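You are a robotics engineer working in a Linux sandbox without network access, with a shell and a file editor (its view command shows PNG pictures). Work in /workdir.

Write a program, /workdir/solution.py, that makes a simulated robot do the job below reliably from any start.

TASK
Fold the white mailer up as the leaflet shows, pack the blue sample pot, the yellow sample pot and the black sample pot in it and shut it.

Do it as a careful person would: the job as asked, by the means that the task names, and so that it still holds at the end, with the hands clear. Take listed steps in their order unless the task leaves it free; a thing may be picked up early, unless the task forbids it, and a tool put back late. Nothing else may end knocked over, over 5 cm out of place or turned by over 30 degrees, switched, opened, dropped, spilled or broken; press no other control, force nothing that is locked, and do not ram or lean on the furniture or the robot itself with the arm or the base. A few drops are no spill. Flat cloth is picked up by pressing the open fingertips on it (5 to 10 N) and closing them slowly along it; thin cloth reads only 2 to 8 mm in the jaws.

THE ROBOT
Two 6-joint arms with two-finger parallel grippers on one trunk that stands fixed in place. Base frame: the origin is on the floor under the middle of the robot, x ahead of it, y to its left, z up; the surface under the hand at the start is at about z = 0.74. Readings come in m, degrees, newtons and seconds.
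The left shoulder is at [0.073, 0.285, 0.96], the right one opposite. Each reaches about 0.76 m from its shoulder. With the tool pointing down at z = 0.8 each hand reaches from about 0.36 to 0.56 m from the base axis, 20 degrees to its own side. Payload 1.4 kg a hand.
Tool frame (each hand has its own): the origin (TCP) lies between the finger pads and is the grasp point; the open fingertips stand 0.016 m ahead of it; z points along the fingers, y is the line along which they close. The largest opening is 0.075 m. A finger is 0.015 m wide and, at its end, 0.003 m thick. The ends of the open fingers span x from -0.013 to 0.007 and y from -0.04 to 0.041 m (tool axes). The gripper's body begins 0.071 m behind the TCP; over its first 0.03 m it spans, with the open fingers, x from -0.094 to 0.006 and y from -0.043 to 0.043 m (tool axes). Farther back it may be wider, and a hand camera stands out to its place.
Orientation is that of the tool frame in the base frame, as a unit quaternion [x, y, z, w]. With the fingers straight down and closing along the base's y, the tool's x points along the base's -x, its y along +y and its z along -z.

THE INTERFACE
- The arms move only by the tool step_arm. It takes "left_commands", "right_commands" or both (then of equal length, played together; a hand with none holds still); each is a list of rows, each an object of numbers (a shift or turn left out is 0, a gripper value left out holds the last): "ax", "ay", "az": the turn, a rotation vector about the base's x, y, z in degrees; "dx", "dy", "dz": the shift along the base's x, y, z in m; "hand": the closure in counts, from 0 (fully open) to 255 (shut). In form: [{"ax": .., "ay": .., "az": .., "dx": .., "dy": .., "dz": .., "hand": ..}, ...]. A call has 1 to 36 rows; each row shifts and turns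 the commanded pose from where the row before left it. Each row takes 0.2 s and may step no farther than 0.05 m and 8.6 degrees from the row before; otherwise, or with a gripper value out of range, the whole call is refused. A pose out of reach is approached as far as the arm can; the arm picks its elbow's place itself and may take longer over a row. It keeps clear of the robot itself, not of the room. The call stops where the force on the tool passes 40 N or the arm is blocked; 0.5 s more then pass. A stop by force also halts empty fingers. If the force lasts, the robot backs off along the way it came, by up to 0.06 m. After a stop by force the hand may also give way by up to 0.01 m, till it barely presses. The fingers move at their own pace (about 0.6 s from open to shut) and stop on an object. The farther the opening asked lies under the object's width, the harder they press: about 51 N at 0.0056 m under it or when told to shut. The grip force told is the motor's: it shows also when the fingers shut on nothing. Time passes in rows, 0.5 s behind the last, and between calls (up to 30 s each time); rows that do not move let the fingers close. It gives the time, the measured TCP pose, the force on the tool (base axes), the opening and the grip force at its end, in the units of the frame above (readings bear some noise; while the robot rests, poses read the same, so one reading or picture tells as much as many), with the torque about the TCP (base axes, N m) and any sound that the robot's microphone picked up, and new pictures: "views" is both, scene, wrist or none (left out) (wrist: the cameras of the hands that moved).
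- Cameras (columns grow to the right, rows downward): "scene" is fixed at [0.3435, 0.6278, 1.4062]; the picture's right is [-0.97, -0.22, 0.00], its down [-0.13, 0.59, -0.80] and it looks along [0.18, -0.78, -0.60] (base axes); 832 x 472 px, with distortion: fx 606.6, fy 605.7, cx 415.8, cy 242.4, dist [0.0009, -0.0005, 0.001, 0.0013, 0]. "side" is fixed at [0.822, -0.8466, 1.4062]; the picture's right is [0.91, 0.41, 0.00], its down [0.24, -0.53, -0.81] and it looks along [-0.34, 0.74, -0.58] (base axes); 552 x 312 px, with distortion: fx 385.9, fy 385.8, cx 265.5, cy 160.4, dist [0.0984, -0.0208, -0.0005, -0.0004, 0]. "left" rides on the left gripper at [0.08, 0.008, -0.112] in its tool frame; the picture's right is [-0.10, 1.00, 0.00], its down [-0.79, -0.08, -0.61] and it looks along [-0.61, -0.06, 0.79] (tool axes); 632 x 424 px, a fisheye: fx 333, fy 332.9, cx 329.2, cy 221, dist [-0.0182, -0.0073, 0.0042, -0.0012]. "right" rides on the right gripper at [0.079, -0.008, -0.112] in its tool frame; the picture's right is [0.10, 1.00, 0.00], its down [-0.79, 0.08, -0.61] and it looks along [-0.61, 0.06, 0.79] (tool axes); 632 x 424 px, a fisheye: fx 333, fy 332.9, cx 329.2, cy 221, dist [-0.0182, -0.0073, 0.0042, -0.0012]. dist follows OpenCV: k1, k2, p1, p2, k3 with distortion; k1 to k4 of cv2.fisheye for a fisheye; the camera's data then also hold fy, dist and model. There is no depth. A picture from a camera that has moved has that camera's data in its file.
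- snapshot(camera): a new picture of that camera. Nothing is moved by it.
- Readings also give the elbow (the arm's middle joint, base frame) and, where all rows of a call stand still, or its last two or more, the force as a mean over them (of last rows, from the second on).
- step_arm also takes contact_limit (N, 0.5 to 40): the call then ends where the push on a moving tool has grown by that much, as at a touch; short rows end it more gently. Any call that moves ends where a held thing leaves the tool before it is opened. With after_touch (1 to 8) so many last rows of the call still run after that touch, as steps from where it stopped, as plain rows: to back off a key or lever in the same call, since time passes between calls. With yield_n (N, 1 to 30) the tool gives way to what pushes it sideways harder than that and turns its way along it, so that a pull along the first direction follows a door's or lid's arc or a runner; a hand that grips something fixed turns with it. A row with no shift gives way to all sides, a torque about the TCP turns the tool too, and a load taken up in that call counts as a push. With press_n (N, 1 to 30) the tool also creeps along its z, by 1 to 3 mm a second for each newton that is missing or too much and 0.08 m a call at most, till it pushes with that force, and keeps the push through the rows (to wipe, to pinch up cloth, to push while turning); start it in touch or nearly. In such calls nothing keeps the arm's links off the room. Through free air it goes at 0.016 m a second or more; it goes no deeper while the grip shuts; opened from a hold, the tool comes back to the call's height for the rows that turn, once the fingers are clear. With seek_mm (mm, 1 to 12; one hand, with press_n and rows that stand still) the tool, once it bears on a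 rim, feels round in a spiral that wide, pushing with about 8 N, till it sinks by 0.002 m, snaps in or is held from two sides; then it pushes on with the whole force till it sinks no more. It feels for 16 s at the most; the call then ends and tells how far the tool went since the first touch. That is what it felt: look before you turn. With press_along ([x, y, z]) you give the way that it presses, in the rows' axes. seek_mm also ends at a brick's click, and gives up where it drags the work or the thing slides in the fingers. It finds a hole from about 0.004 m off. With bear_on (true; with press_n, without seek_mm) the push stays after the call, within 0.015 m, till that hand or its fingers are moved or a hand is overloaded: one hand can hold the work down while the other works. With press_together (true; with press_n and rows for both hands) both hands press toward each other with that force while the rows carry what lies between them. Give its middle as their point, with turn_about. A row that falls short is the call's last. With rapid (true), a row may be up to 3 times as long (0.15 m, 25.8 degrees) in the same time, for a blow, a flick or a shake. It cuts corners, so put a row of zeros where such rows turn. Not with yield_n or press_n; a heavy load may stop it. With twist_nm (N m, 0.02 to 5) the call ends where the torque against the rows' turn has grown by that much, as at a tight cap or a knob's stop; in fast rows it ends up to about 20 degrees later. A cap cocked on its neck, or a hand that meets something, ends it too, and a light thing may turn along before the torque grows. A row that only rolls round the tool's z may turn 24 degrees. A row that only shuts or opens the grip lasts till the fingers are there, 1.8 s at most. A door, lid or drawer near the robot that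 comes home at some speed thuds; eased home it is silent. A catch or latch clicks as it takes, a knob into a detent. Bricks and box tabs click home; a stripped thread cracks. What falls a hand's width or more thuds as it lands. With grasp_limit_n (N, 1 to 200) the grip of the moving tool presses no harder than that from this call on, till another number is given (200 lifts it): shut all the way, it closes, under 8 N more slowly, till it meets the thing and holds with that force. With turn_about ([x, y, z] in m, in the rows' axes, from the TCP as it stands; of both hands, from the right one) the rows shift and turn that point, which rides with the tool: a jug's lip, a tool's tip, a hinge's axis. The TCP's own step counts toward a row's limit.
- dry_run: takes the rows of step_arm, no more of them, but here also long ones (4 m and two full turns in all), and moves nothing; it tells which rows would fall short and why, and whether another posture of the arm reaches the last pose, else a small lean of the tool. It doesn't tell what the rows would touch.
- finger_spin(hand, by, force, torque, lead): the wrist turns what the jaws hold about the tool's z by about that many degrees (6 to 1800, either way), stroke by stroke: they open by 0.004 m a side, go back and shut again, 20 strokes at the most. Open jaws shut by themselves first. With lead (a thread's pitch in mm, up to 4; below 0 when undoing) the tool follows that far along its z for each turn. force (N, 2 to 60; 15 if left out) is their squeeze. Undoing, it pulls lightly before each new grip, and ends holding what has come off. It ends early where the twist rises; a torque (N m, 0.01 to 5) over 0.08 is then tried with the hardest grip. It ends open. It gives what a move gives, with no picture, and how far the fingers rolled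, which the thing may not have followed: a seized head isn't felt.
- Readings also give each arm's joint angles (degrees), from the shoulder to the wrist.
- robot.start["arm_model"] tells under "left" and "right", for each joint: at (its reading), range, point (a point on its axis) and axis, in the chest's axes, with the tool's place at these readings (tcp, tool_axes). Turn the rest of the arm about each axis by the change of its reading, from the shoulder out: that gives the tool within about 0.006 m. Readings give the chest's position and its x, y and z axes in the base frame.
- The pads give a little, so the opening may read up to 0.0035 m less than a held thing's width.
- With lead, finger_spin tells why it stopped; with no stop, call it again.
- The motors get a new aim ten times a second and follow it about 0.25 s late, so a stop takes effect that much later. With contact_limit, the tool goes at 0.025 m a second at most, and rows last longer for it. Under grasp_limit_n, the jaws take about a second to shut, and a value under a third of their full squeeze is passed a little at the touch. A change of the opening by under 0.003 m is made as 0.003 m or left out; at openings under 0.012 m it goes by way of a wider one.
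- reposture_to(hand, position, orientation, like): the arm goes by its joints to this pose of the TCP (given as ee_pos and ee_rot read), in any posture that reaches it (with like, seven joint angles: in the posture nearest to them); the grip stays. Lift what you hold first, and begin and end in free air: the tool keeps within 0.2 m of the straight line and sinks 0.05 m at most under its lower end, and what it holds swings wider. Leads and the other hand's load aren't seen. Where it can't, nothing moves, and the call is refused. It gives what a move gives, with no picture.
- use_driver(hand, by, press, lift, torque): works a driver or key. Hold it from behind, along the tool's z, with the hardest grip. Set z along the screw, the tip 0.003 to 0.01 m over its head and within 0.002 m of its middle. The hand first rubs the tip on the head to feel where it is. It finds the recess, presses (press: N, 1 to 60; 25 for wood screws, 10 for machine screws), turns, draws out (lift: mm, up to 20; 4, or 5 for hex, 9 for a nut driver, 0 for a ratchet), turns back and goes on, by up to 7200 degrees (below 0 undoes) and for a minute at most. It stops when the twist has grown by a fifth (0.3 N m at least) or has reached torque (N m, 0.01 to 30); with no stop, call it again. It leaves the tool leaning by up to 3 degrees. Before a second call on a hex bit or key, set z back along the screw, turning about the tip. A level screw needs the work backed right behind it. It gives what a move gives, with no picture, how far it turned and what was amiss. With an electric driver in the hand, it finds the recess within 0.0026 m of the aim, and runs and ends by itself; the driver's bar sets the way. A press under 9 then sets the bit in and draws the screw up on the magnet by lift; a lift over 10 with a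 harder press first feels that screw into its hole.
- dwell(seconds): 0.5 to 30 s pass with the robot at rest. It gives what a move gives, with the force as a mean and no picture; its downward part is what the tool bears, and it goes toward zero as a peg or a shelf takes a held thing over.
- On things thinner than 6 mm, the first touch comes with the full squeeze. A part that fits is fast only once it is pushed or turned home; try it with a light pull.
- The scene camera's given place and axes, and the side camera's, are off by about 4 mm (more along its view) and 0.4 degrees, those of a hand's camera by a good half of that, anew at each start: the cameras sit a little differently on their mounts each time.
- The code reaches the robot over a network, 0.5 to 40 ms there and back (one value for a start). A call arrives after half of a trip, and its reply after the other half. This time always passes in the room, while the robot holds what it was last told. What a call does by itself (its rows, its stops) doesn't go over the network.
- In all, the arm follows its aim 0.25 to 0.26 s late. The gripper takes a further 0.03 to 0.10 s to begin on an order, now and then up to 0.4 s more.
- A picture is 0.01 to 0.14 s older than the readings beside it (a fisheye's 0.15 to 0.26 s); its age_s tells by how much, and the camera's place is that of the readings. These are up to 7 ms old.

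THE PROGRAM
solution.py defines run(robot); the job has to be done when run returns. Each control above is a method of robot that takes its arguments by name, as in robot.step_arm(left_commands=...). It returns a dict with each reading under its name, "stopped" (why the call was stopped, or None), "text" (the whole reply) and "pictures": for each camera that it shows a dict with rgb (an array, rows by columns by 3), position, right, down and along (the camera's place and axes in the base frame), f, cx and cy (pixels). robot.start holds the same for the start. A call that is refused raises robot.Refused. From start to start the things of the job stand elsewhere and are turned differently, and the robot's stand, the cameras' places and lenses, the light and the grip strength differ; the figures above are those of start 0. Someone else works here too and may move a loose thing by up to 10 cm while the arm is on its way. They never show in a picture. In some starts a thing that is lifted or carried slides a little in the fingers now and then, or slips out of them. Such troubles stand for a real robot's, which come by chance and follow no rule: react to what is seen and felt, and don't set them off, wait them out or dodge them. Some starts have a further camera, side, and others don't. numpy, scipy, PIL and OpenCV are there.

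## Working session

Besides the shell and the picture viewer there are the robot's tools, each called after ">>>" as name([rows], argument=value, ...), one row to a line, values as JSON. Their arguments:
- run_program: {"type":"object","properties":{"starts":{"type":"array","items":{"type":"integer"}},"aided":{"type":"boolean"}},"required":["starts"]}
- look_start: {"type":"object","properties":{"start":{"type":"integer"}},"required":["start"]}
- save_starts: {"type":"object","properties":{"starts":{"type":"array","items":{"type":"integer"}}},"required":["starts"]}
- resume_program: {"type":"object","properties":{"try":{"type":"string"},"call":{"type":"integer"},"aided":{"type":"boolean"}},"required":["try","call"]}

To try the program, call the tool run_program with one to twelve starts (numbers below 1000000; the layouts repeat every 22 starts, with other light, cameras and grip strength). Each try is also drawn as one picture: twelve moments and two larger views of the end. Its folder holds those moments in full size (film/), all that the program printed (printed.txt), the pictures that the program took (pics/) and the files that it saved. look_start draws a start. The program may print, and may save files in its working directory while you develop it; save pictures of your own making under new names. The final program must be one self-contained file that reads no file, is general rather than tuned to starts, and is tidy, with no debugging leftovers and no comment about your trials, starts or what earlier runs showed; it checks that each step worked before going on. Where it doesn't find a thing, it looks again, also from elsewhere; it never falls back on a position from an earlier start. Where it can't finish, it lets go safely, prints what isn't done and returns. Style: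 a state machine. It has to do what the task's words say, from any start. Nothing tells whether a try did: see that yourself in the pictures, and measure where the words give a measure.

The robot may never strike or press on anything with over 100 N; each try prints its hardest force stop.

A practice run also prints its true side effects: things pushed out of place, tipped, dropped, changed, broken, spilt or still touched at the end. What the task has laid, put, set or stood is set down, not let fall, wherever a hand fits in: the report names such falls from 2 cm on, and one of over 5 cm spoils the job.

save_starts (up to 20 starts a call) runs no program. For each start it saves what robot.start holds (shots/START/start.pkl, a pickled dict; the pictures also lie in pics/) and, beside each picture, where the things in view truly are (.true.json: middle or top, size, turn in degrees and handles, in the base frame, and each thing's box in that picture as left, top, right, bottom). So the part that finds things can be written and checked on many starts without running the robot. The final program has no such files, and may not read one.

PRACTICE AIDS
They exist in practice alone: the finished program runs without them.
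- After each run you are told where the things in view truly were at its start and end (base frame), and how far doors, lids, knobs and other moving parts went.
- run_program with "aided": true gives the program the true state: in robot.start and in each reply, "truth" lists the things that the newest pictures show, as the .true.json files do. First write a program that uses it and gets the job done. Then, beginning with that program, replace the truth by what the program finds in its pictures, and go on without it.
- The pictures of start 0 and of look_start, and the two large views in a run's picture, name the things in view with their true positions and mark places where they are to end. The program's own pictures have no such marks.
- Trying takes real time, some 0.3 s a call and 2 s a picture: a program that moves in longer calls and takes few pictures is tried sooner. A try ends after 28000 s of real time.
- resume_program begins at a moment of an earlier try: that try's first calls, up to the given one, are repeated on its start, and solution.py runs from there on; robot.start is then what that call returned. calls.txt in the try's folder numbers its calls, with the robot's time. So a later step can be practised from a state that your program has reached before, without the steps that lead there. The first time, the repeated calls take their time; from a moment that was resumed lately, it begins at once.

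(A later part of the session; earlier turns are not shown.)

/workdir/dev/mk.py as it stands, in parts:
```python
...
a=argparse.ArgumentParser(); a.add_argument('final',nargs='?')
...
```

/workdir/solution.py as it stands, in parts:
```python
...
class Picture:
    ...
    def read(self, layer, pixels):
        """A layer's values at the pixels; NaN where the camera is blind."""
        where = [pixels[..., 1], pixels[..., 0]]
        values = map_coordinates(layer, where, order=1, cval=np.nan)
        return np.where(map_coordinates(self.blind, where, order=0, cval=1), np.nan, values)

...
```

```bash
cd /workdir && sed -n 1060,1520p solution.py
```

```text
            fits += [self.fit(pictures, tipped(expected, tilt), {}) for tilt in tilts]
            if max(share for share, _ in fits) < 0.63:
                more = pictures + [self.bot.picture('scene')]
                moved = search(more, expected, 120 + 2 * higher, 30 + 2 * higher, 10)
                fits.append(self.fit(more, moved, doubts))
            share, mailer = max(fits, key=lambda fit: fit[0])
            least = 0.52
            if share < least:
                # Walls that were let go half folded may have sprung anywhere.
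                walls = {name: (max(angle - 39, 0), angle + 39)
                         for name, angle in mailer.angles.items()
                         if 'wall' in name and angle > 5 and name not in self.fast}
                least, (share, mailer) = 0.62, self.fit(pictures, mailer, walls | doubts)
            if share > least:
                self.mailer = mailer
                return pictures
        raise Setback('the mailer was not found')

    def find_packed(self):
        """Looks which of the pots that were put in the tray do stand in it."""
        pictures = self.look()
        points = grid(-90, 90, -115, 115, 1.5, POT_HEIGHT + CARD) - WORLD.p
        free, points = (abs(points[..., :2]) < [45, 70]).all(-1), self.box @ points
        self.packed = []
        for colour in POTS:
            place, score = find_pot(pictures, colour, points, 1.5, free)
            if colour in self.put_in and score > 0.25:
                self.packed.append(colour)
                free &= np.linalg.norm(points[..., :2] - place, axis=-1) > 32

    def find_pots(self):
        """Finds the pots that are not packed yet, and the table with what else stands on it."""
        points = grid(150, 800, -650, 650, 2.5, POT_HEIGHT)
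        in_tray = (abs(self.box.inv() @ points)[..., :2] < [70, 100]).all(-1)
        trust = {colour: 1.0 * (~in_tray & (stretch(points) < 700))
                 for colour in POTS if colour not in self.packed}
        for colour, place in self.vacant:
            if colour in trust:
                trust[colour][np.linalg.norm(points[..., :2] - place, axis=-1) < 30] *= 0.6
        pictures = self.overlook(*OVERLOOKS[0])
        for pose in OVERLOOKS[1:]:
            pictures += self.overlook(*pose)
            table = self.table or Table(pictures, self.mailer, ())
            on_top = table.value(table.inside, points) > 8
            found = {colour: find_pot(pictures, colour, points, 2.5, on_top * weights)
                     for colour, weights in trust.items()}
            self.pots = {colour: place for colour, (place, score) in found.items() if score > 0.18}
            if all(score > 0.55 for _, score in found.values()):
                break
        if len(self.pots) < len(found):
            raise Setback('a pot was not found')
        self.table = self.table or Table(pictures, self.mailer, self.pots.values())

    # ------------------------------------------------------------ handling

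    def release(self, hand, back=75):
        """Opens a hand where it is and draws it back along its fingers."""
        pose = self.bot.pose(hand)
        self.bot.move(hand, Way(pose, min(self.bot.width(hand) + 26, OPEN)), PAUSE,
                      Way(pose @ Frame((0, 0, -back))), squeeze=FULL)
        self.holding.discard(hand)

    def let_go(self):
        """Frees both hands, one that steadies the mailer last, and takes them clear of it."""
        for hand in sorted(HANDS, key=lambda hand: hand in self.holding):
            for _ in range(2):
                try:
                    if hand == self.carrying:
                        self.carrying, pose = None, self.bot.pose(hand)
                        self.bot.move(hand, way(WORLD, (*(pose @ GRASP)[:2], CAP + CARD), pose.R,
                                                lever=GRASP), step=10)
                    self.release(hand, 60)
                    pose = self.bot.pose(hand)
                    self.bot.move(hand, Way(Frame((*pose.p[:2], max(pose.p[2], TABLE + 140)),
                                                  pose.R)))
                    self.park(hand)
                    self.bot.anchor(hand)
                    break
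                except Setback as setback:
                    print(f'letting go: {setback}')
        self.holding.clear()

    def grip_card(self, hand, what, squeeze=FULL, layers=1):
        if not 0.8 < self.bot.grip(hand, squeeze) < 4 * layers + 2:
            raise Setback(f'the {what} is not in the jaws')

    def easing(self, hand, target):
        """The little more pitch that the hand needs to be steady at target(pitch)."""
        return next((more for more in (0, 3) if self.bot.elbow(hand, target(more)) > STEADY_ELBOW),
                    6)

    def bearing(self, hand, place, least):
        """A heading, and the lowest pitch from least on, at which a hand takes a pot with ease."""
        best, most = None, 20
        for pitch in range(least, 52, 3):
            for heading in azimuth(hand, place) + np.array([0, 30, -30, 60, -60]):
                target = way(WORLD, (*place, 50), tool(heading, pitch), lever=GRASP)
                bend = self.bot.elbow(hand, target)
                if bend > EASY_ELBOW:
                    return heading, pitch
                if bend > most:
                    best, most = (heading, pitch), bend
        if best is None:
            raise Setback('a pot is out of reach')
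        return best

    def pick(self, hand, colour, least):
        """Takes a pot, after a look from just above it. Gives the hand's pitch."""
        place = self.pots.pop(colour)

        def grasp(height, back=0, steeper=0, opening=None, step=None):
            return way(WORLD, (*(place - polar(heading, back)), height),
                       tool(heading, pitch - steeper), opening, step=step, lever=GRASP)

        for _ in range(4):
            heading, pitch = self.bearing(hand, place, least)
            # A pitched hand has its camera low, so it looks from higher up.
            height, steeper = 85 + 2 * max(pitch - 25, 0), max(pitch - 39, 0)
            self.bot.move(hand, grasp(height, 20 + 3 * steeper, steeper, OPEN), *[PAUSE] * 5,
                          squeeze=FULL)
            points = grid(*place[0] + [-130, 130], *place[1] + [-130, 130], 1.5, POT_HEIGHT)
            before, (place, score) = place, find_pot([self.bot.picture(hand)], colour, points, 1.5)
            if score < 0.2:
                self.vacant.append((colour, before))
                raise Setback(f'the {colour} pot is not where it was seen')
            if np.linalg.norm(place - before) < 20:
                break
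        self.bot.move(hand, grasp(55), grasp(CAP, step=12))
        if not 20 < self.bot.grip(hand, 25) < 47:
            raise Setback(f'the {colour} pot is not in the jaws')
        self.carrying = hand
        return pitch

    def carry(self, hand, *ways):
        self.bot.move(hand, *ways)
        if self.bot.width(hand) < 20:
            self.carrying = None
            raise Setback('the pot slipped out')

    def footing(self, path):
        """For each hand a spot on the blank, and as much of the path as the spots stay in reach."""
        spots = np.array([pose @ SPOTS for pose in path])
        on_top = (self.table.value(self.table.inside, spots) > 20) & (spots[..., 0] > 300)
        near = {hand: on_top & (spots[..., 1] * m > -100)
                & (np.linalg.norm(spots[..., :2] - [70, 285 * m], axis=2) < 490)
                for hand, m in SIDE.items()}
        apart = spots[:, :, None, 1] - spots[:, None, :, 1] > 140
        lasts = np.cumprod(near['left'][:, :, None] & near['right'][:, None] & apart, 0).sum(0)
        spans = np.minimum(np.linalg.norm(SPOTS[:, None] - SPOTS, axis=2), 300)
        left, right = np.unravel_index(np.argmax(lasts + spans / 400), lasts.shape)
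        if lasts[left, right] > 1:
            return {'left': SPOTS[left], 'right': SPOTS[right]}, path[:lasts[left, right]]
        # One hand alone cannot turn the blank, but it can draw it within the other one's reach.
        hand = nearer_hand(self.box @ MIDDLE)
        usable = SPOTS[near[hand][:3].all(0)]
        if not len(usable):
            raise Stuck('the blank is out of reach')
        spot = min(usable, key=lambda spot: np.linalg.norm(spot - MIDDLE))
        return {hand: spot}, [Frame(pose @ spot - self.box @ spot) @ self.box for pose in path[:3]]

    def slide(self, spots, path):
        """Slides the flat blank along a list of poses, with fingertips that press on its spots."""
        def touch(hand, k, height=0, push=None):
            place = (path[k] @ spots[hand])[:2]
            axes = tool(-15 * SIDE[hand], np.interp(place[0], [300, 380], [3, 15]))
            return way(WORLD, (*place, CARD + height), axes, 0, push)

        def miss(hand, k):
            return (touch(hand, k).pose @ TIP - self.bot.pose(hand) @ TIP) * [1, 1, 0]

        down = (0, 0, -5)
        self.bot.both({hand: [touch(hand, 0, 60), touch(hand, 0, 11)] for hand in spots})
        self.bot.both({hand: [touch(hand, 0), touch(hand, 0, 0, down)] for hand in spots}, step=5)
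        start = {hand: miss(hand, 0) for hand in spots}
        self.bot.both({hand: [touch(hand, k, 0, down) for k in range(1, len(path))]
                       for hand in spots}, step=16)
        for _ in range(2):
            lag = {hand: miss(hand, -1) - start[hand] for hand in spots}
            if max(map(np.linalg.norm, lag.values())) > 4:
                self.bot.both({hand: [Way(Frame(lag[hand]) @ self.bot.aim(hand))]
                               for hand in spots}, step=8)
        self.bot.both({hand: [Way(self.bot.pose(hand)), touch(hand, -1, 15), touch(hand, -1, 70)]
                       for hand in spots}, step=20)
        self.expect(pose=path[-1])

    def prise(self, hand, cut, length, angle):
        """Pins a flat flap's hinge under one finger, hooks its edge with the other and rolls up."""
        edge = polar(angle, length)[0] + 4
        u, lean, down = max(edge - OPEN, -8), 4 if angle < 3 else 0, (0, -20)
        gap = edge - u
        self.bot.move(hand, cut.way((u, 75), 2, -1, gap, gap), cut.way((u, 13), 2, -1, gap))
        self.bot.move(hand, cut.way((u, CARD), lean, -1, gap),
                      cut.way((u, CARD), lean, -1, gap, push=down), step=6)
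        gap = self.bot.grip(hand, 12)
        pin = (cut.locate(self.bot.pose(hand), -1, gap)[0], CARD)
        for roll, turn, squeeze in ((15, 2.5, 7), (36, 5, 12)):
            pitch = roll / 3.6
            self.bot.move(hand, jaws(0), cut.way(pin, -roll, -1, gap, None, down, pitch),
                          turn=turn, squeeze=squeeze)
            gap = self.bot.width(hand)
            if gap < length - 7:
                break
        self.bot.move(hand, cut.way(pin, -roll, -1, gap, OPEN, down, pitch),
                      cut.way(pin, -0.7 * roll, -1, OPEN, None, (0, -10), pitch),
                      cut.way((pin[0], 8), -0.5 * roll, -1, OPEN, pitch=pitch),
                      cut.way((pin[0], 45), 0, -1, OPEN), PAUSE, squeeze=FULL)

    def bend(self, hand, cut, length, angle, to, rest, pitch, hold):
        """Takes a raised flap by its faces, bends it over and lets it spring back to rest."""
        cut.pitch, gap = pitch, 28
        lean = min(50, 90 - angle)
        along, across = polar(90 - lean), polar(180 - lean)
        edge = on_flap(angle, length) + polar(angle - 90, CARD / 2) - 2 * across
        lowest = 4.5 + 5.5 * np.sin(np.radians(pitch)) * along[1]
        depth = min((edge[1] - lowest) / along[1], length - 20)
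        self.bot.move(hand, cut.way(edge + 22 * along + [0, 15], lean, 1, gap, gap),
                      cut.way(edge + 12 * along, lean, 1, gap))
        self.bot.move(hand, cut.way(edge - depth * along, lean, 1, gap), step=8)
        self.bot.move(hand, *[
            cut.way(on_flap(angle + (90 - lean - angle) * share, length) - depth * along
                    + (1 - share) * across * gap / 2, lean, jaws=gap)
            for share, gap in ((0, 18), (0.15, 10), (0.4, 3), (0.7, 0), (1, 0), (1, 0))],
            squeeze=FULL)
        if self.bot.width(hand) < 0.8:
            raise Setback('the flap is not in the jaws')
        radius = length - depth
        for start, end, lag, press, more in ((90 - lean, 90, 5, 5, 0),
                                             (90, to, (to - 90) / 5, 7, 5)):
            self.bot.move(hand, *[
                cut.way(on_flap(a, radius), 90 - a - lag * share, push=(0, -press),
                        pitch=pitch + more)
                for share in np.linspace(0.2, 1, 5) for a in [start + (end - start) * share]],
                turn=5)
        if hold:
            self.bot.wait(hold)
        self.bot.move(hand, *[cut.way(on_flap(a, radius), 90 - a)
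                              for a in np.linspace(to, rest, 4)[1:]], jaws(24), PAUSE)
        clear = on_flap(rest, length + 25)
        self.bot.move(hand, cut.way(clear, 90 - rest), cut.way(clear + [0, 30], 0))

    def crease(self, hinge, hand, place, length, to, enough, pitch, hold):
        """Creases a flap that starts flat on the table, till it rests at enough degrees."""
        rest = (0.647 if hold else 0.57) * (to - 12)
        self.look({hinge: (0, 100)})
        for _ in range(7):
            angle, cut = self.angle(hinge), Cut(self.box, *place)
            if angle >= enough:
                return
            if angle < 17:
                self.prise(hand, cut, length, max(angle, 0))
                self.expect({hinge: angle + 10})
                self.look({hinge: (0, 45)}, still=[hand])
            else:
                self.park(OTHER[hand])
                self.bend(hand, cut, length, angle, to, rest, pitch, hold)
                self.expect({hinge: rest})
                self.look({hinge: (0, 110)})
        raise Setback(f'the {hinge} does not stay up')

    def at_front_wall(self, box, hand, height, opening=None, push=None, step=None):
        m = SIDE[hand]
        return way(box, (-61.5, 62 * m, height), tool(-90 * m, 30), opening, push, step)

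    def hold_front_wall(self, hand):
        if hand not in self.holding:
            self.bot.move(hand, self.at_front_wall(self.box, hand, 110, 34),
                          self.at_front_wall(self.box, hand, 38, step=15))
            self.grip_card(hand, 'front wall')
            self.holding.add(hand)

    def hold_side_wall(self, hand):
        """Holds the mailer down by a finished side."""
        def at(back=0, opening=None, push=None, step=None):
            x, z = np.array([25, 28]) + polar(132, back)
            return way(self.box, (x, 89.8 * SIDE[hand], z), tool(0, 42), opening, push, step)

        self.bot.move(hand, at(85, 35), at(step=15))
        self.grip_card(hand, 'side wall', 40, layers=3)
        self.holding.add(hand)
        self.bot.move(hand, at(push=(0, 0, -9)), step=10)

    def drag_down(self, hand):
        """Pinches the double wall and drags it down, with one squeeze after another."""
        cut = Cut(self.box, (-24, 93.2 * SIDE[hand]), 90 * SIDE[hand], 0, 20)
        hold = Way(self.bot.aim(OTHER[hand]))
        for squeeze in (11, 14, 8, 18, 6):
            self.bot.grip(hand, squeeze)
            u, z = cut.locate(self.bot.pose(hand))
            try:
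                # Rocking makes the outer pad slip, so that the inner one draws the tabs down.
                self.bot.move(hand, *[
                    cut.way((u, z - drop), 0, push=(0, -press), pitch=pitch) for drop, press, pitch
                    in ((5, 10, 20), (8, 15, 13), (10, 16, 21), (11, 16, 14))], step=5, turn=3)
            except Setback:
                # A stop by force does no harm here, but it ends the other hand's press too.
                self.bot.move(OTHER[hand], hold, step=10)
            self.bot.move(hand, cut.way((u, cut.locate(self.bot.pose(hand))[1] + 4), 0))
            if self.bot.clicks >= 2:
                break
            self.bot.move(hand, jaws(14), PAUSE, cut.way((u, 28), 0), squeeze=FULL)
        self.bot.move(hand, jaws(26), PAUSE, cut.way((u, 110), 0), squeeze=FULL)

    def held_lid(self, hand):
        return self.bot.pose(hand) @ self.lid_in[hand]

    def grip_lid(self, hand):
        self.grip_card(hand, 'lid', layers=3)
        lid = self.held_lid(OTHER[hand]) if OTHER[hand] in self.holding else self.lid
        self.lid_in[hand] = self.bot.pose(hand).inv() @ lid
        self.holding.add(hand)
        self.bot.relax(hand)

    def bend_wing(self, hand):
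        """Takes a flat wing by its faces and bends it in, while the other hand holds the lid."""
        m, lid = SIDE[hand], self.held_lid(OTHER[hand])
        start = max(self.angle(hand + ' wing'), 0)

        def at(angle, radius=32, opening=None, step=None):
            x, y = np.array([61.5, 82]) + polar(90 + angle, radius)
            height = LID_HINGE[2] + 66 + (radius - 32) / np.tan(np.radians(66))
            return way(lid, (x, m * y, height), tool(m * (angle - 90), 66), opening, step=step)

        self.bot.move(hand, at(start, 100, 28), at(start, step=20))
        self.grip_card(hand, 'wing', 20)
        self.bot.move(hand, *[at(angle) for angle in np.linspace(start, 108, 9)[1:]], turn=6)
        self.bot.move(hand, at(91), at(73), at(56), jaws(24), PAUSE, at(56, 90), squeeze=FULL)

    def pinch_wings(self, lid, *hands):
        """Sweeps bent wings flat on the lid with a fingertip, and keeps hold of wing and lid."""
        def sweep(*stages, **options):
            self.bot.both({hand: [astride_lid(lid, hand, x, y, gap, gap * (gap > 4), (0, -push))
                                  for x, y, gap, push in stages] + [PAUSE] for hand in hands},
                          **options)

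        sweep((48, 168, 24, 0), (48, 165, 64, 0), (48, 122, 64, 0), squeeze=FULL)
        sweep((39, 105, 64, 0), (34, 92, 64, 0.8), (32, 82, 60, 2.2), (33, 71, 52, 3.2),
              (35, 60, 42, 4), (38, 52, 28, 4), (43, 48, 20, 3.5), (48, 46, 14, 2.5), step=7)
        sweep((57, 46, 4, 1.5), step=6, squeeze=10)
        for hand in hands:
            self.expect({hand + ' wing': 172})
            self.grip_lid(hand)

    def swing_lid(self, box, angle):
        """Turns the lid that the right hand holds about its hinge."""
        grip = self.lid_in['right'].inv()
        self.bot.move('right', *[Way(lowered(box, shut) @ grip)
                                 for shut in np.linspace(self.angle('lid'), angle, 7)[1:]], turn=4)
        self.expect({'lid': angle}, box)

    def leave_lid(self, hand, x=42.5, gap=26):
        """Opens a hand on the lid, with its front finger at x, and draws it out sideways."""
        lid = self.held_lid(hand)
        y = abs((lid.inv() @ self.bot.pose(hand) @ TIP)[1])
        self.bot.move(hand, astride_lid(lid, hand, x, y, gap, gap), PAUSE,
                      astride_lid(lid, hand, x, 110, gap)._replace(step=12),
                      astride_lid(lid, hand, x, 150, gap, up=85, pitch=55), squeeze=FULL)
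        self.holding.discard(hand)

    def workplace(self, y, x=380):
        return on_table(min(x, self.table.far - 315), y, 0)

    def sweep(self):
        """The poses by which the flat blank gets sideways, keeping short of what stands behind."""
        m = 1 if wrap(self.box.yaw) > 0 else -1
        goal = on_table(min(400, self.table.far - 255), -90 * m, 90 * m)
        path = [self.box.toward(goal, share, MIDDLE) for share in np.linspace(0, 1, 11)]
        limit = max(self.table.far - 20, (self.box @ OUTLINE)[:, 0].max())
        return [Frame((min(limit - (pose @ OUTLINE)[:, 0].max(), 0), 0, 0)) @ pose for pose in path]

    def out_of_the_way(self, points, colour, margin=0):
        """Where a pot is clear of the blank and the hands at work, and within reach for packing."""
        x, y = points[..., 0] - margin, abs(points[..., 1]) - margin
        clear = (x > 370) & (y > np.interp(x, [460, 480, 530, 560], [405, 345, 345, 300]))
        for pose in self.sweep():
            flat = pose.inv() @ points
            clear &= ~np.any([within(panel, flat, 40 + margin) for panel in PANELS.values()], 0)
        return clear & (stretch(points) < span(BERTHS[colour][3]) - margin)

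    # ------------------------------------------------------------ states

    def survey(self):
        """Finds the flat blank."""
        self.park(*HANDS)
        pictures = [self.bot.picture('scene')]
        for pose in [None] + OVERLOOKS:
            pictures += self.overlook(*pose) if pose else []
            mailer = search(pictures, Mailer(on_table(440, 30, 0)), 256, 180, 16)
            self.mailer = refine(pictures, mailer, [30, 30, 0.1, 0.001, 0.001, 0.2], {},
                                 (24, 16, 10, 6, 4, 2, 2))[0]
            share, count = support(pictures, self.mailer)
            if share > 0.6 and count > 150:
                self.expect(dict.fromkeys(HINGES, 0.0), self.box)
                return 'calibrate'
        raise Stuck('the mailer was not found')

    def calibrate(self):
        """Learns where the hands truly are from their cameras' views of the blank."""
        fixed = [0.01] * 3 + [1e-4] * 3
        for hand in HANDS:
            arm, m, good = self.bot.arms[hand], -SIDE[hand], 0
            arm.forget()
            targets = [way(WORLD, (x, m * y, z), tool(m * heading, pitch, m * roll), OPEN * (k % 2))
                       for k, (x, y, z, heading, pitch, roll) in enumerate(CALIBRATION)]
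            views = [self.viewpoint(hand, np.array([390, 90 * m * k])) for k in (-1, 0, 1)]
            for target in views + targets:
                self.bot.move(hand, target, PAUSE, PAUSE)
                picture = self.bot.picture(hand)
                for reaches in ((12, 8, 5, 3, 2, 2), (45, 30, 30, 20, 12, 8, 5, 3, 2, 2)):
                    mailer, twists, remaining = refine([picture], self.mailer, fixed,
                                                       dict.fromkeys(HINGES, 0.3), reaches)
                    share, count = support([picture], mailer)
                    if share > 0.72 and count > 40:
                        arm.learn(self.bot.camera_effects(hand), twists[0], remaining[0])
                        good += 1
                        break
            self.park(hand)
            if good < 7:
                return 'survey'
        before = self.box
        self.look()
        return 'clear_pots' if self.lies_at(before, 4, 1.2) else 'survey'

    def clear_pots(self):
        """Sets aside one pot that stands where the blank or the hands will pass."""
        self.find_pots()
        for colour in sorted(self.pots, key=lambda colour: self.pots[colour][0]):
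            place = self.pots[colour]
            if self.out_of_the_way(np.r_[place, TABLE], colour):
                continue
            points = Table.POINTS
            good = (self.out_of_the_way(points, colour, 12) & (self.table.room > 35)
                    & (points[..., 1] * place[1] > 0) & (stretch(points) < span(15)))
            for other in self.pots.keys() - {colour}:
                good &= np.linalg.norm(points[..., :2] - self.pots[other], axis=-1) > 78
            if not good.any():
                continue
            goal = min(points[good][:, :2], key=lambda p: np.hypot(p[0] - 585, abs(p[1]) - 395))
            hand = nearer_hand(place)
            heading, pitch = self.bearing(hand, goal, 15)
            axes = tool(heading, max(pitch, self.pick(hand, colour, max(pitch - TILT, 15))))

            def over(height, step=None):
                return way(WORLD, (*goal, CAP + height), axes, step=step, lever=GRASP)

            self.carry(hand, Way(Frame((0, 0, LIFT)) @ self.bot.pose(hand)), over(LIFT))
            self.carry(hand, over(-1, step=10))
            self.carrying = None
            self.bot.move(hand, jaws(OPEN), PAUSE, over(80), squeeze=FULL)
            return 'clear_pots'
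        return 'turn_blank'

    def turn_blank(self):
        """Slides the blank sideways on, so that one hand reaches each of its ends."""
        self.look()
        path = self.sweep()
        if not self.lies_at(path[-1], 18, 7):
            spots, path = self.footing(path)
            if len(spots) < len(HANDS):
                self.park(*HANDS)
            self.slide(spots, path)
            return 'turn_blank'
```

```bash
cd /workdir && sed -n 1520,1922p solution.py
```

```text
            return 'turn_blank'
        self.first = self.hand = 'right' if self.box.yaw > 0 else 'left'
        return 'raise_front_wall'

    def raise_front_wall(self):
        m = -SIDE[self.first]
        self.crease('front wall', self.first, ((-61.5, 35 * m), 180, -90 * m), 62.8,
                    to=143, enough=78, pitch=20, hold=SETTLE)
        return 'face_mailer'

    def face_mailer(self):
        """Tows the mailer round by its front wall till that faces the robot."""
        if self.visits['face_mailer', self.hand] > 1:
            self.look()
        hand, m, box = self.first, -SIDE[self.first], self.box
        goal = self.workplace(-75 * m) @ Frame(R=rz(3 * m))
        if self.lies_at(goal, 25, 9):
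            return 'fold_back_ear'
        corner = np.array([-61.5, -70 * m, 38])
        pitch = self.easing(hand, lambda pitch: way(box, corner, tool(-90 * m, pitch)))

        def at(pose, height=0, opening=None, step=None):
            return way(pose, corner + [0, 0, height], tool(-90 * m, pitch), opening, step=step)

        self.park(OTHER[hand])
        self.bot.move(hand, at(box, 70, 40), at(box, step=15))
        self.grip_card(hand, 'front wall')
        self.bot.move(hand, *[at(box.toward(goal, share, corner))
                              for share in np.linspace(0, 1, 7)[1:]], step=15, turn=5)
        self.bot.move(hand, jaws(30), PAUSE, at(goal, 70))
        self.expect(pose=goal)
        return 'face_mailer'

    def fold_back_ear(self):
        m = SIDE[self.hand]
        self.crease(self.hand + ' back ear', self.hand, ((88, 90 * m), 90 * m, 0), 56,
                    to=143, enough=76, pitch=23, hold=SETTLE)
        return 'fold_front_ear'

    def fold_front_ear(self):
        hand, m, hinge = self.hand, SIDE[self.hand], self.hand + ' front ear'
        if self.visits['fold_front_ear', hand] > 1:
            self.look({hinge: (0, 110)})
        start, box = self.angle(hinge) + 8, self.box
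        if start > 86:
            return 'crease_side_flap'

        def at(angle, height=34, opening=None, behind=0):
            place = np.array([-61.5, 90 * m]) + polar(m * (90 - angle + behind), 36)
            axes = tool(m * (90 - angle), np.interp(angle, [60, 150], [0, 25]))
            return way(box, (*place, height), axes, opening)

        self.hold_front_wall(OTHER[hand])
        self.bot.move(hand, at(start, 110, 40, 18), at(start, behind=18)._replace(step=15))
        self.bot.move(hand, at(start, opening=0), PAUSE, PAUSE, squeeze=FULL)
        if self.bot.width(hand) < 0.8:
            raise Setback('the ear is not in the jaws')
        self.bot.move(hand, *[at(angle) for angle in np.linspace(start, 150, 12)[1:]])
        self.bot.wait(SETTLE)
        self.bot.move(hand, *[at(angle) for angle in np.linspace(150, 86, 5)[1:]],
                      jaws(24), PAUSE, at(86, 110))
        self.expect({hinge: 86})
        return 'fold_front_ear'

    def crease_side_flap(self):
        """Tips the mailer to get a finger under a side flap, and breaks that one's creases."""
        hand, holder, m = self.hand, OTHER[self.hand], SIDE[self.hand]
        outer, top = hand + ' outer wall', hand + ' wall top'
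        if self.visits['crease_side_flap', hand] > 1:
            self.look({outer: (0, 75), top: (0, 60)})
        if self.angle(outer) > 30:
            return 'shift_mailer'
        self.hold_front_wall(holder)
        box = self.box
        cut = Cut(box, (-35, 93.2 * m), 90 * m, 0, 10)

        def push(outer, top, inner, lean, force=0, radius=32):
            return cut.way(on_inner_wall(outer, top, inner, radius, 4), lean,
                           push=polar(outer + top + inner + 90, force))

        def wall(height, push=None, step=None):
            return self.at_front_wall(box, holder, height, push=push, step=step)

        self.bot.both({hand: [cut.way((150, 110), 30, jaws=0), cut.way((152, 30), 50),
                              cut.way((146, 9), 50)], holder: [wall(74, step=8)]})
        self.bot.move(hand, cut.way((116, 8), 50), step=10)
        self.bot.both({hand: [push(angle, 0, 0, 50, 0, radius)
                              for angle, radius in ((8, 42), (14, 38), (20, 34), (26, 32))],
                       holder: [wall(62), wall(50), wall(38), wall(38, (0, 0, -11))]})
        self.bot.move(hand, push(40, 5, 4, 50, 1), push(55, 6, 5, 42, 1), push(72, 6, 5, 32, 1),
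                      push(90, 7, 6, 22, 2), step=12)
        for angles, force in (((20, 12), 4), ((40, 10), 4), ((62, 9), 3)):
            self.bot.move(hand, push(90, *angles, 20, force), step=6)
        self.bot.move(hand, push(85, 40, 0, 20), push(65, 30, 0, 30), push(45, 25, 0, 35),
                      push(25, 25, 0, 35, radius=42), cut.way((185, 130), 30))
        self.bot.move(holder, wall(38))
        self.expect({outer: 46, top: 20})
        self.park(hand)
        return 'crease_side_flap'

    def shift_mailer(self):
        """Tows the mailer over to the other hand's side, or to the middle when both are done."""
        holder, m, last = OTHER[self.hand], -SIDE[self.hand], self.hand != self.first
        goal = self.workplace(15 * m, 358) if last else self.workplace(90 * m)
        if not self.holding:
            self.look()
            self.hold_front_wall(holder)
        self.park(self.hand)
        self.bot.move(holder, self.at_front_wall(goal, holder, 38), step=15)
        self.bot.move(holder, jaws(30), PAUSE, self.at_front_wall(goal, holder, 110))
        self.holding.clear()
        self.expect(pose=goal)
        self.hand = holder
        return 'raise_back_wall' if last else 'fold_back_ear'

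    def raise_back_wall(self):
        """Raises the back wall by its ears, hand over hand, and holds it upright."""
        self.look({'back wall': (0, 90)}, tilts=(8, 20, 32, 44))
        if self.mailer.pose.p[2] > TABLE + 5:
            # It lies on its lid, so the ears stand as on the flat blank.
            self.expect({'back wall': 0}, self.mailer.frames()['back wall'])
        box, start = self.box, max(self.angle('back wall'), 0)
        first, holder = self.hand, OTHER[self.hand]

        def ear(hand, angle, pitch, opening=None, back=0, press=0, splay=0, step=None):
            x, z = on_flap(angle, 27) + polar(angle + 90, 34) + polar(90 + pitch, back)
            corner = box @ Frame((61.5, 90 * SIDE[hand], 0), rz(-splay * SIDE[hand]))
            return way(corner, (x, 0, z), tool(0, pitch), opening, (0, 0, -press), step)

        def take(hand, angle, pitch):
            self.bot.move(hand, ear(hand, angle, pitch + 9, 35, 80),
                          ear(hand, angle, pitch, step=15))
            self.grip_card(hand, 'ear')
            self.holding.add(hand)

        if start < 40:
            self.park(holder)
            more = self.easing(first, lambda more: ear(first, start, start + more))
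            take(first, start, start + more)
            self.bot.move(first, *[ear(first, angle, angle + more, press=2)
                                   for angle in np.linspace(start, 44, 5)[1:]], turn=5)
            start = 44
            if np.linalg.norm(self.bot.pose(first) @ TIP - ear(first, 44, 44).pose @ TIP) > 22:
                raise Setback('the ear has slid in the jaws')
        take(holder, start, start - 47)
        if first in self.holding:
            self.bot.move(first, jaws(30), PAUSE, ear(first, 44, 35, back=70))
            self.holding.discard(first)
        self.park(first)
        path = []
        # The ear ends splayed, which leaves room for the other wrist.
        for share, press, splay in ((0.25, 3, 0), (0.5, 4, 0), (0.75, 6, 3), (1, 10, 5)):
            angle, box = start + (92 - start) * share, self.box.toward(HOME, share)
            path.append(ear(holder, angle, min(angle - 47, 42), press=press, splay=splay))
        self.bot.move(holder, *path, turn=5)
        self.expect({'back wall': 90}, HOME)
        return 'roll_side'

    def roll_side(self):
        """Rolls a side flap over the ears and down inside, and stays astride it."""
        hand, m = self.hand, SIDE[self.hand]
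        if not self.holding:
            if not self.latched:
                return 'raise_back_wall'
            self.look()
            self.hold_side_wall(OTHER[hand])
        self.look({'back wall': (45, 93)} | {side + ' outer wall': (12, 90) for side in HANDS})
        if self.angle('back wall') < 78:
            raise Setback('the back wall is not upright')
        cut = Cut(self.box, (-24, 93.2 * m), 90 * m, 0, 20)

        def push(outer, top, inner, lean, gap=0, force=0):
            point = on_inner_wall(outer, top, inner, 35, CARD / 2 if gap else 4)
            return cut.way(point, lean, -1, gap, gap, polar(outer + top + inner + 90, force))

        if hand in self.rolled:
            # The flap has sprung back curled: stand it up between the open jaws.
            self.bot.move(hand, cut.way((64, 120), 0, 1, OPEN, OPEN), cut.way((64, 52), 0, 1, OPEN),
                          squeeze=FULL)
            self.bot.move(hand, cut.way((2, 52), 0, 1, OPEN), cut.way((2, 56), 25, 1, OPEN),
                          cut.way((2, 56), 25, 1, 44, 44), step=10, turn=5)
        else:
            below = np.clip(self.angle(hand + ' outer wall') - 12, 8, 28)
            self.bot.move(hand, cut.way((185, 130), 35, jaws=0), push(below, 25, 0, 40),
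                          squeeze=FULL)
            self.bot.move(hand, push(45, 28, 0, 40), push(65, 32, 2, 35), push(88, 40, 4, 30, 0, 1),
                          step=12)
            self.bot.move(hand, push(90, 58, 8, 12, 40, 1.5), push(90, 88, 10, 0, 64, 2),
                          push(90, 95, 25, 0, 60, 3), step=6, turn=4)
        self.rolled.add(hand)
        self.expect({hand + ' wall top': 50, hand + ' inner wall': 62})
        self.bot.move(hand, push(90, 95, 42, 0, 44, 2), step=6, turn=4)
        self.bot.move(hand, *[cut.way((8, z), 0, 1, gap, gap, (0, -3))
                              for z, gap in ((24, 40), (7, 38))], step=6)
        if cut.locate(self.bot.pose(hand))[1] > 35:
            raise Setback('the inner wall does not go down')
        self.bot.move(hand, *[cut.way((u, z), 0, 1, gap, gap) for u, z, gap in (
            (4, 8, 30), (2, 12, 24), (2.5, 18, 16))], PAUSE, step=6)
        return 'latch_side'

    def latch_side(self):
        """Drags the inner wall down till its tabs click, and frees both hands."""
        hand = self.hand
        if self.holding:
            self.drag_down(hand)
            if self.bot.clicks < 2:
                raise Setback('the tabs did not click home')
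            self.park(hand)
            self.release(OTHER[hand])
        if self.bot.clicks < 2:
            return 'roll_side'
        angles = {hand + ' outer wall': 90, hand + ' wall top': 85, hand + ' inner wall': 95,
                  hand + ' front ear': 90, hand + ' back ear': 90,
                  'front wall': 90, 'back wall': 90}
        self.expect(angles)
        self.fast |= angles.keys()
        self.latched.append(hand)
        self.hand, self.bot.clicks = OTHER[hand], 0
        return 'roll_side' if len(self.latched) < 2 else 'pack_pots'

    def pack_pots(self):
        """Puts the next pot in."""
        self.find_packed()
        if len(self.packed) == len(POTS):
            return 'take_lid'
        colour = next(colour for colour in POTS if colour not in self.packed)
        if colour not in self.pots:
            self.find_pots()
        self.park(*HANDS)
        hand, (x, y, heading, pitch) = nearer_hand(self.pots[colour]), BERTHS[colour]
        pitch = max(pitch, self.pick(hand, colour, pitch) - TILT)

        def at(height, y=y, back=0, step=None):
            return way(self.box, (x - back, y, CAP + CARD + height), tool(heading, pitch),
                       step=step, lever=GRASP)

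        beside = 240 * SIDE[hand]
        self.carry(hand, Way(Frame((0, 0, LIFT)) @ self.bot.pose(hand)), at(LIFT, beside, 10))
        self.put_in.add(colour)
        # High enough for a pot that has slid down to the fingertips.
        self.carry(hand, at(100, 0.8 * beside, 10), PAUSE, at(100, back=8))
        self.carry(hand, at(30, back=4, step=15))
        self.carry(hand, at(8, back=3, step=8), at(-1, step=4))
        self.carrying = None
        self.bot.move(hand, jaws(50), PAUSE, at(30, back=2, step=10), at(78, back=4),
                      at(100, back=30), squeeze=FULL)
        return 'pack_pots'

    def bring_home(self):
        """Tows a tray that has strayed back to where both hands reach its lid."""
        self.look()
        box, hand = self.box, OTHER[nearer_hand(self.box.p)]

        def at(pose, height=40, opening=None, step=None):
            return way(pose, (-61.5, 30 * SIDE[hand], height), tool(-90 * SIDE[hand], 30), opening,
                       step=step)

        self.park(*HANDS)
        self.bot.move(hand, at(box, 110, 30), at(box, step=15))
        self.grip_card(hand, 'front wall')
        self.bot.move(hand, at(box.toward(HOME, 0.5)), at(HOME), step=12, turn=4)
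        self.bot.move(hand, jaws(26), PAUSE, at(HOME, 110))
        self.expect(pose=HOME)
        return 'pack_pots'

    def take_lid(self):
        """Takes hold of the lid with the right hand."""
        self.look({'lid': (-15, min(self.angle('lid') + 30, 90)), 'right wing': (0, 110),
                   'left wing': (0, 110)})
        lid = self.lid
        if self.angle('lid') > 66:
            return 'shut_lid'
        if self.angle('lid') < 15 and not self.lies_at(HOME, 45, 15):
            return 'bring_home'
        self.park(*HANDS)
        if self.angle('right wing') > 25:
            self.pinch_wings(lid, *HANDS)
            return 'check_wings'
        self.bot.move('right', astride_lid(lid, 'right', 46.5, 175, 30, 30, up=90),
                      astride_lid(lid, 'right', 46.5, 145, 30),
                      astride_lid(lid, 'right', 46.5, 64, 30)._replace(step=20))
        self.grip_lid('right')
        return 'fold_wings'

    def fold_wings(self):
        """Folds each wing while the other hand holds the lid."""
        if not self.holding:
            return 'take_lid'
        for hand in HANDS:
            if hand in self.holding:
                self.leave_lid(hand)
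            if self.angle(hand + ' wing') < 25:
                self.bend_wing(hand)
            self.pinch_wings(self.held_lid(OTHER[hand]), hand)
        return 'check_wings'

    def check_wings(self):
        """Leaves the lid to the right hand, and sees that both wings are folded."""
        if not self.holding:
            return 'take_lid'
        # A deeper or higher grip would stand in the tuck flap's way.
        grip = astride_lid(self.held_lid('left'), 'right', 51, 62, 14, up=66)
        self.bot.move('right', jaws(14), PAUSE, grip, PAUSE, step=8, squeeze=FULL)
        self.bot.make_up('right', grip)
        self.grip_lid('right')
        self.leave_lid('left')
        self.swing_lid(under(self.held_lid('right')), 0)
        self.expect({'left wing': 103})
        self.look({'right wing': (0, 175), 'left wing': (0, 115)})
        self.lid_in['right'] = self.bot.pose('right').inv() @ self.lid
        if self.angle('right wing') > 150 and self.angle('left wing') > 88:
            return 'tuck_in'
        self.park('left')
        return 'fold_wings'

    def tuck_in(self):
        """Lowers the lid, bends the tuck flap behind the front wall and lets the wall keep it."""
        if not self.holding:
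            return 'take_lid'
        box, bias = on_table(440, 50, 12), np.zeros(3)
        grip = self.lid_in['right'].inv()

        def on_tuck_flap(lid, angle, off=3, radius=34):
            x, z = np.array([61.5, 184]) + polar(90 + angle, radius) + polar(angle, off)
            return lid @ (x, -35, z)

        def stage(shut, angle, pitch, force=0, off=3, radius=34):
            lid = lowered(box, shut)
            point, pose = on_tuck_flap(lid, angle, off, radius), lid @ grip
            push = -force * lid.R @ np.insert(polar(angle), 1, 0)
            brace = -(push @ box.R[:, 0]) * box.R[:, 0]
            return (way(Frame(), point + bias, box.R @ tool(0, pitch), 0, push),
                    Way(pose, force=brace, lever=pose.inv() @ point))

        def advance(*stages):
            left, right = zip(*[stage(*values) for values in stages])
            self.bot.both({'left': left, 'right': right}, step=12)
            error = (on_tuck_flap(self.held_lid('right'), stages[-1][1])
                     - self.bot.pose('left') @ TIP)
            bias[:] += error - (error @ box.R[:, 1]) * box.R[:, 1]
            if np.linalg.norm(bias) > 45:
                raise Setback('the tuck flap does not bend')

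        self.park('left')
        self.bot.move('right', *[Way(lowered(self.box.toward(box, share), self.angle('lid')) @ grip)
                                 for share in (0.33, 0.67, 1)], step=12)
        self.swing_lid(box, 58)
        self.expect({'tuck flap': 45})
        self.bot.move('left', way(box, (-70, 140, 190), tool(0, 10), 0),
                      stage(57, 0, 10, off=30)[0], stage(57, 0, 10)[0]._replace(step=10))
        advance((57, 20, 12, 1.2), (57, 40, 15, 2))
        advance((57, 60, 20, 2.6), (57, 80, 30, 3.3), (57, 100, 40, 4.5))
        for _ in range(2):
            advance((57, 125, 50, 5))
        advance((63, 125, 50, 5), (69, 121, 50, 5))
        bias[:] = 0
        advance((70, 100, 50, 1), (70, 95, 50, 0, 18, 29))
        self.expect({'lid': 69, 'tuck flap': 103}, under(self.held_lid('right')))
        return 'shut_lid'

    def shut_lid(self):
        """Takes the lid over with a fingertip and presses it home."""
        box = self.box

        def on_lid(shut, off=0, press=0, step=None):
            return way(Frame(), lowered(box, shut) @ (63 + off, 0, LID_HINGE[2] + 98),
                       box.R @ tool(0, 15), 0, (0, 0, -press), step)

        if self.holding:
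            self.bot.move('left', way(box, (-75, 0, 125), tool(0, 30)), on_lid(70, 15),
                          on_lid(70, press=1.5, step=6))
            self.leave_lid('right', 49, 36)
        else:
            self.bot.move('left', on_lid(self.angle('lid'), 50), on_lid(self.angle('lid'), 10))
        self.bot.move('left', *[on_lid(shut, press=2) for shut in (75, 80, 85)],
                      on_lid(90, press=8), step=5)
        self.bot.wait(SETTLE)
        self.bot.move('left', on_lid(90), on_lid(90, 20), on_lid(90, 70), step=10)
        self.expect({'lid': 90, 'tuck flap': 90, 'left wing': 100, 'right wing': 100})
        return 'check'

    def check(self):
        """Sees that the lid stays down with the wings inside, and presses it again if in doubt."""
        self.bot.wait(SETTLE)
        self.look({'lid': (30, 93), 'left wing': (-36, 102), 'right wing': (-36, 102)})
        self.park(*HANDS)
        if self.angle('lid') < 66:
            self.expect({'tuck flap': 55})
            return 'take_lid'
        if min(self.angle(hand + ' wing') for hand in HANDS) < 0:
            raise Stuck('a wing has stayed outside')
        enough = 86 if self.visits['check', self.hand] == 1 else 79
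        return 'done' if self.angle('lid') > enough else 'shut_lid'


def run(robot):
    job = Job(robot)
    try:
        job.run()
        print('The mailer is folded, packed and shut.')
    except (Stuck, robot.Refused) as reason:
        print(f'Not done, from the step {job.state} on: {reason}.')
        job.let_go()
```

```bash
cd /workdir && cat dev/mk.py | head -60; tail -c 200 src/p1_geometry.py | cat -A | tail -4; head -3 src/p2_vision.py; tail -c 200 src/p2_vision.py | cat -A | tail -4; head -4 src/p3_robot.py
```

```text
#!/usr/bin/env python3
"mk.py [-r run:call] [-s stop,states] [-w watch,states] [-c cams] [-k keys] [-p patch.py] | final"
import argparse,glob
a=argparse.ArgumentParser(); a.add_argument('final',nargs='?')
for k in 'rswckp': a.add_argument('-'+k,default='')
a.add_argument('-o',action='store_true'); a=a.parse_args(); s=''.join(open(f).read() for f in sorted(glob.glob('/workdir/src/p*.py')))
if not a.final:
    L=lambda x:[v for v in x.split(',') if v]; r=None
    if a.r: r=[(sorted(glob.glob(f'/workdir/runs/{int(n.split("/")[0]):03d}_start{(n+"/*").split("/")[1]}'))[-1].split('/')[-1],int(c)) for n,c in (x.split(':') for x in L(a.r))]; print(r)
    s+=f'\nRESUME={r}; ORACLE={a.o}; STOP={L(a.s)}; WATCH={L(a.w)}; WATCHCAM={L(a.c or "side")}; KEYS={L(a.k)}\n'+(open(a.p).read() if a.p else '')+open('/workdir/dev/hooks.py').read()
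open('/workdir/solution.py','w').write(s)
ts, flags][keep])$
        parts = np.vstack(parts)$
        parts = parts[~self.hides(parts[:, :3], eye)]$
        return Edges(*np.split(parts[:, :9], 3, 1), parts[:, 9], *parts[:, 10:].T.astype(int))$
# ---------------------------------------------------------------- vision

class Picture:
        cells = (np.asarray(points)[..., :2] - self.POINTS[0, 0, :2]) / self.PITCH$
        return map_coordinates(layer, np.moveaxis(cells, -1, 0), order=1)$
$
$
# ---------------------------------------------------------------- the robot

JOINTS = [0, 1, 3, 4, 5, 6]
STIFFNESS = np.array([75e3, 75e3, 75e3, 11e3, 11e3, 10e3])  # of the joints, N mm per radian
```

```bash
cd /workdir && printf '\n\n' >> src/p1_geometry.py && python3 dev/mk.py final && python3 -m py_compile solution.py && sed -n 232,242p solution.py && python3 - <<'E'
import ast,re
src=open('/workdir/solution.py').read()
t=ast.parse(src)
names=[]
for n in ast.walk(t):
    if isinstance(n,(ast.FunctionDef,ast.ClassDef)): names.append(n.name)
for n in t.body:
    if isinstance(n,ast.Assign):
        for x in ast.walk(n.targets[0]):
            if isinstance(x,ast.Name): names.append(x.id)
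for n in sorted(set(names)):
    if len(re.findall(r'\b'+n+r'\b',src))<2: print('unused',n)
# unused locals/args
for f in ast.walk(t):
    if isinstance(f,ast.FunctionDef):
        st={x.id for x in ast.walk(f) if isinstance(x,ast.Name) and isinstance(x.ctx,ast.Store)}|{a.arg for a in f.args.args}
        ld={x.id for x in ast.walk(f) if isinstance(x,ast.Name) and isinstance(x.ctx,ast.Load)}
        u=st-ld-{'_','self'}
        if u: print(f.name,u)
E
md5sum solution.py; cp solution.py /tmp/final_117.py
```

```text
            covered = name.endswith('ear') and self.angles[name.split()[0] + ' inner wall'] > 60
            if covered or below not in chain(name) + ['base']:
                continue
            points, normals, across = SAMPLES[name]
            rim = np.isin(across, [other for other in PANELS if facing[other] * facing[name] < 0])
            keep = ((across == '') | rim) & (abs(facing[name]) > 0.12)
            face = np.sign(facing[name]) * frame.R[:, 2]
            normals = normals @ frame.R.T
            tangents = np.cross(frame.R[:, 2], normals)
            out = unit(np.cross(tangents, eye - frame @ points))
            out *= np.sign((out * normals).sum(1))[:, None]
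unused __matmul__
3972d097e7eb702befe95a6e570a24dc  solution.py
```

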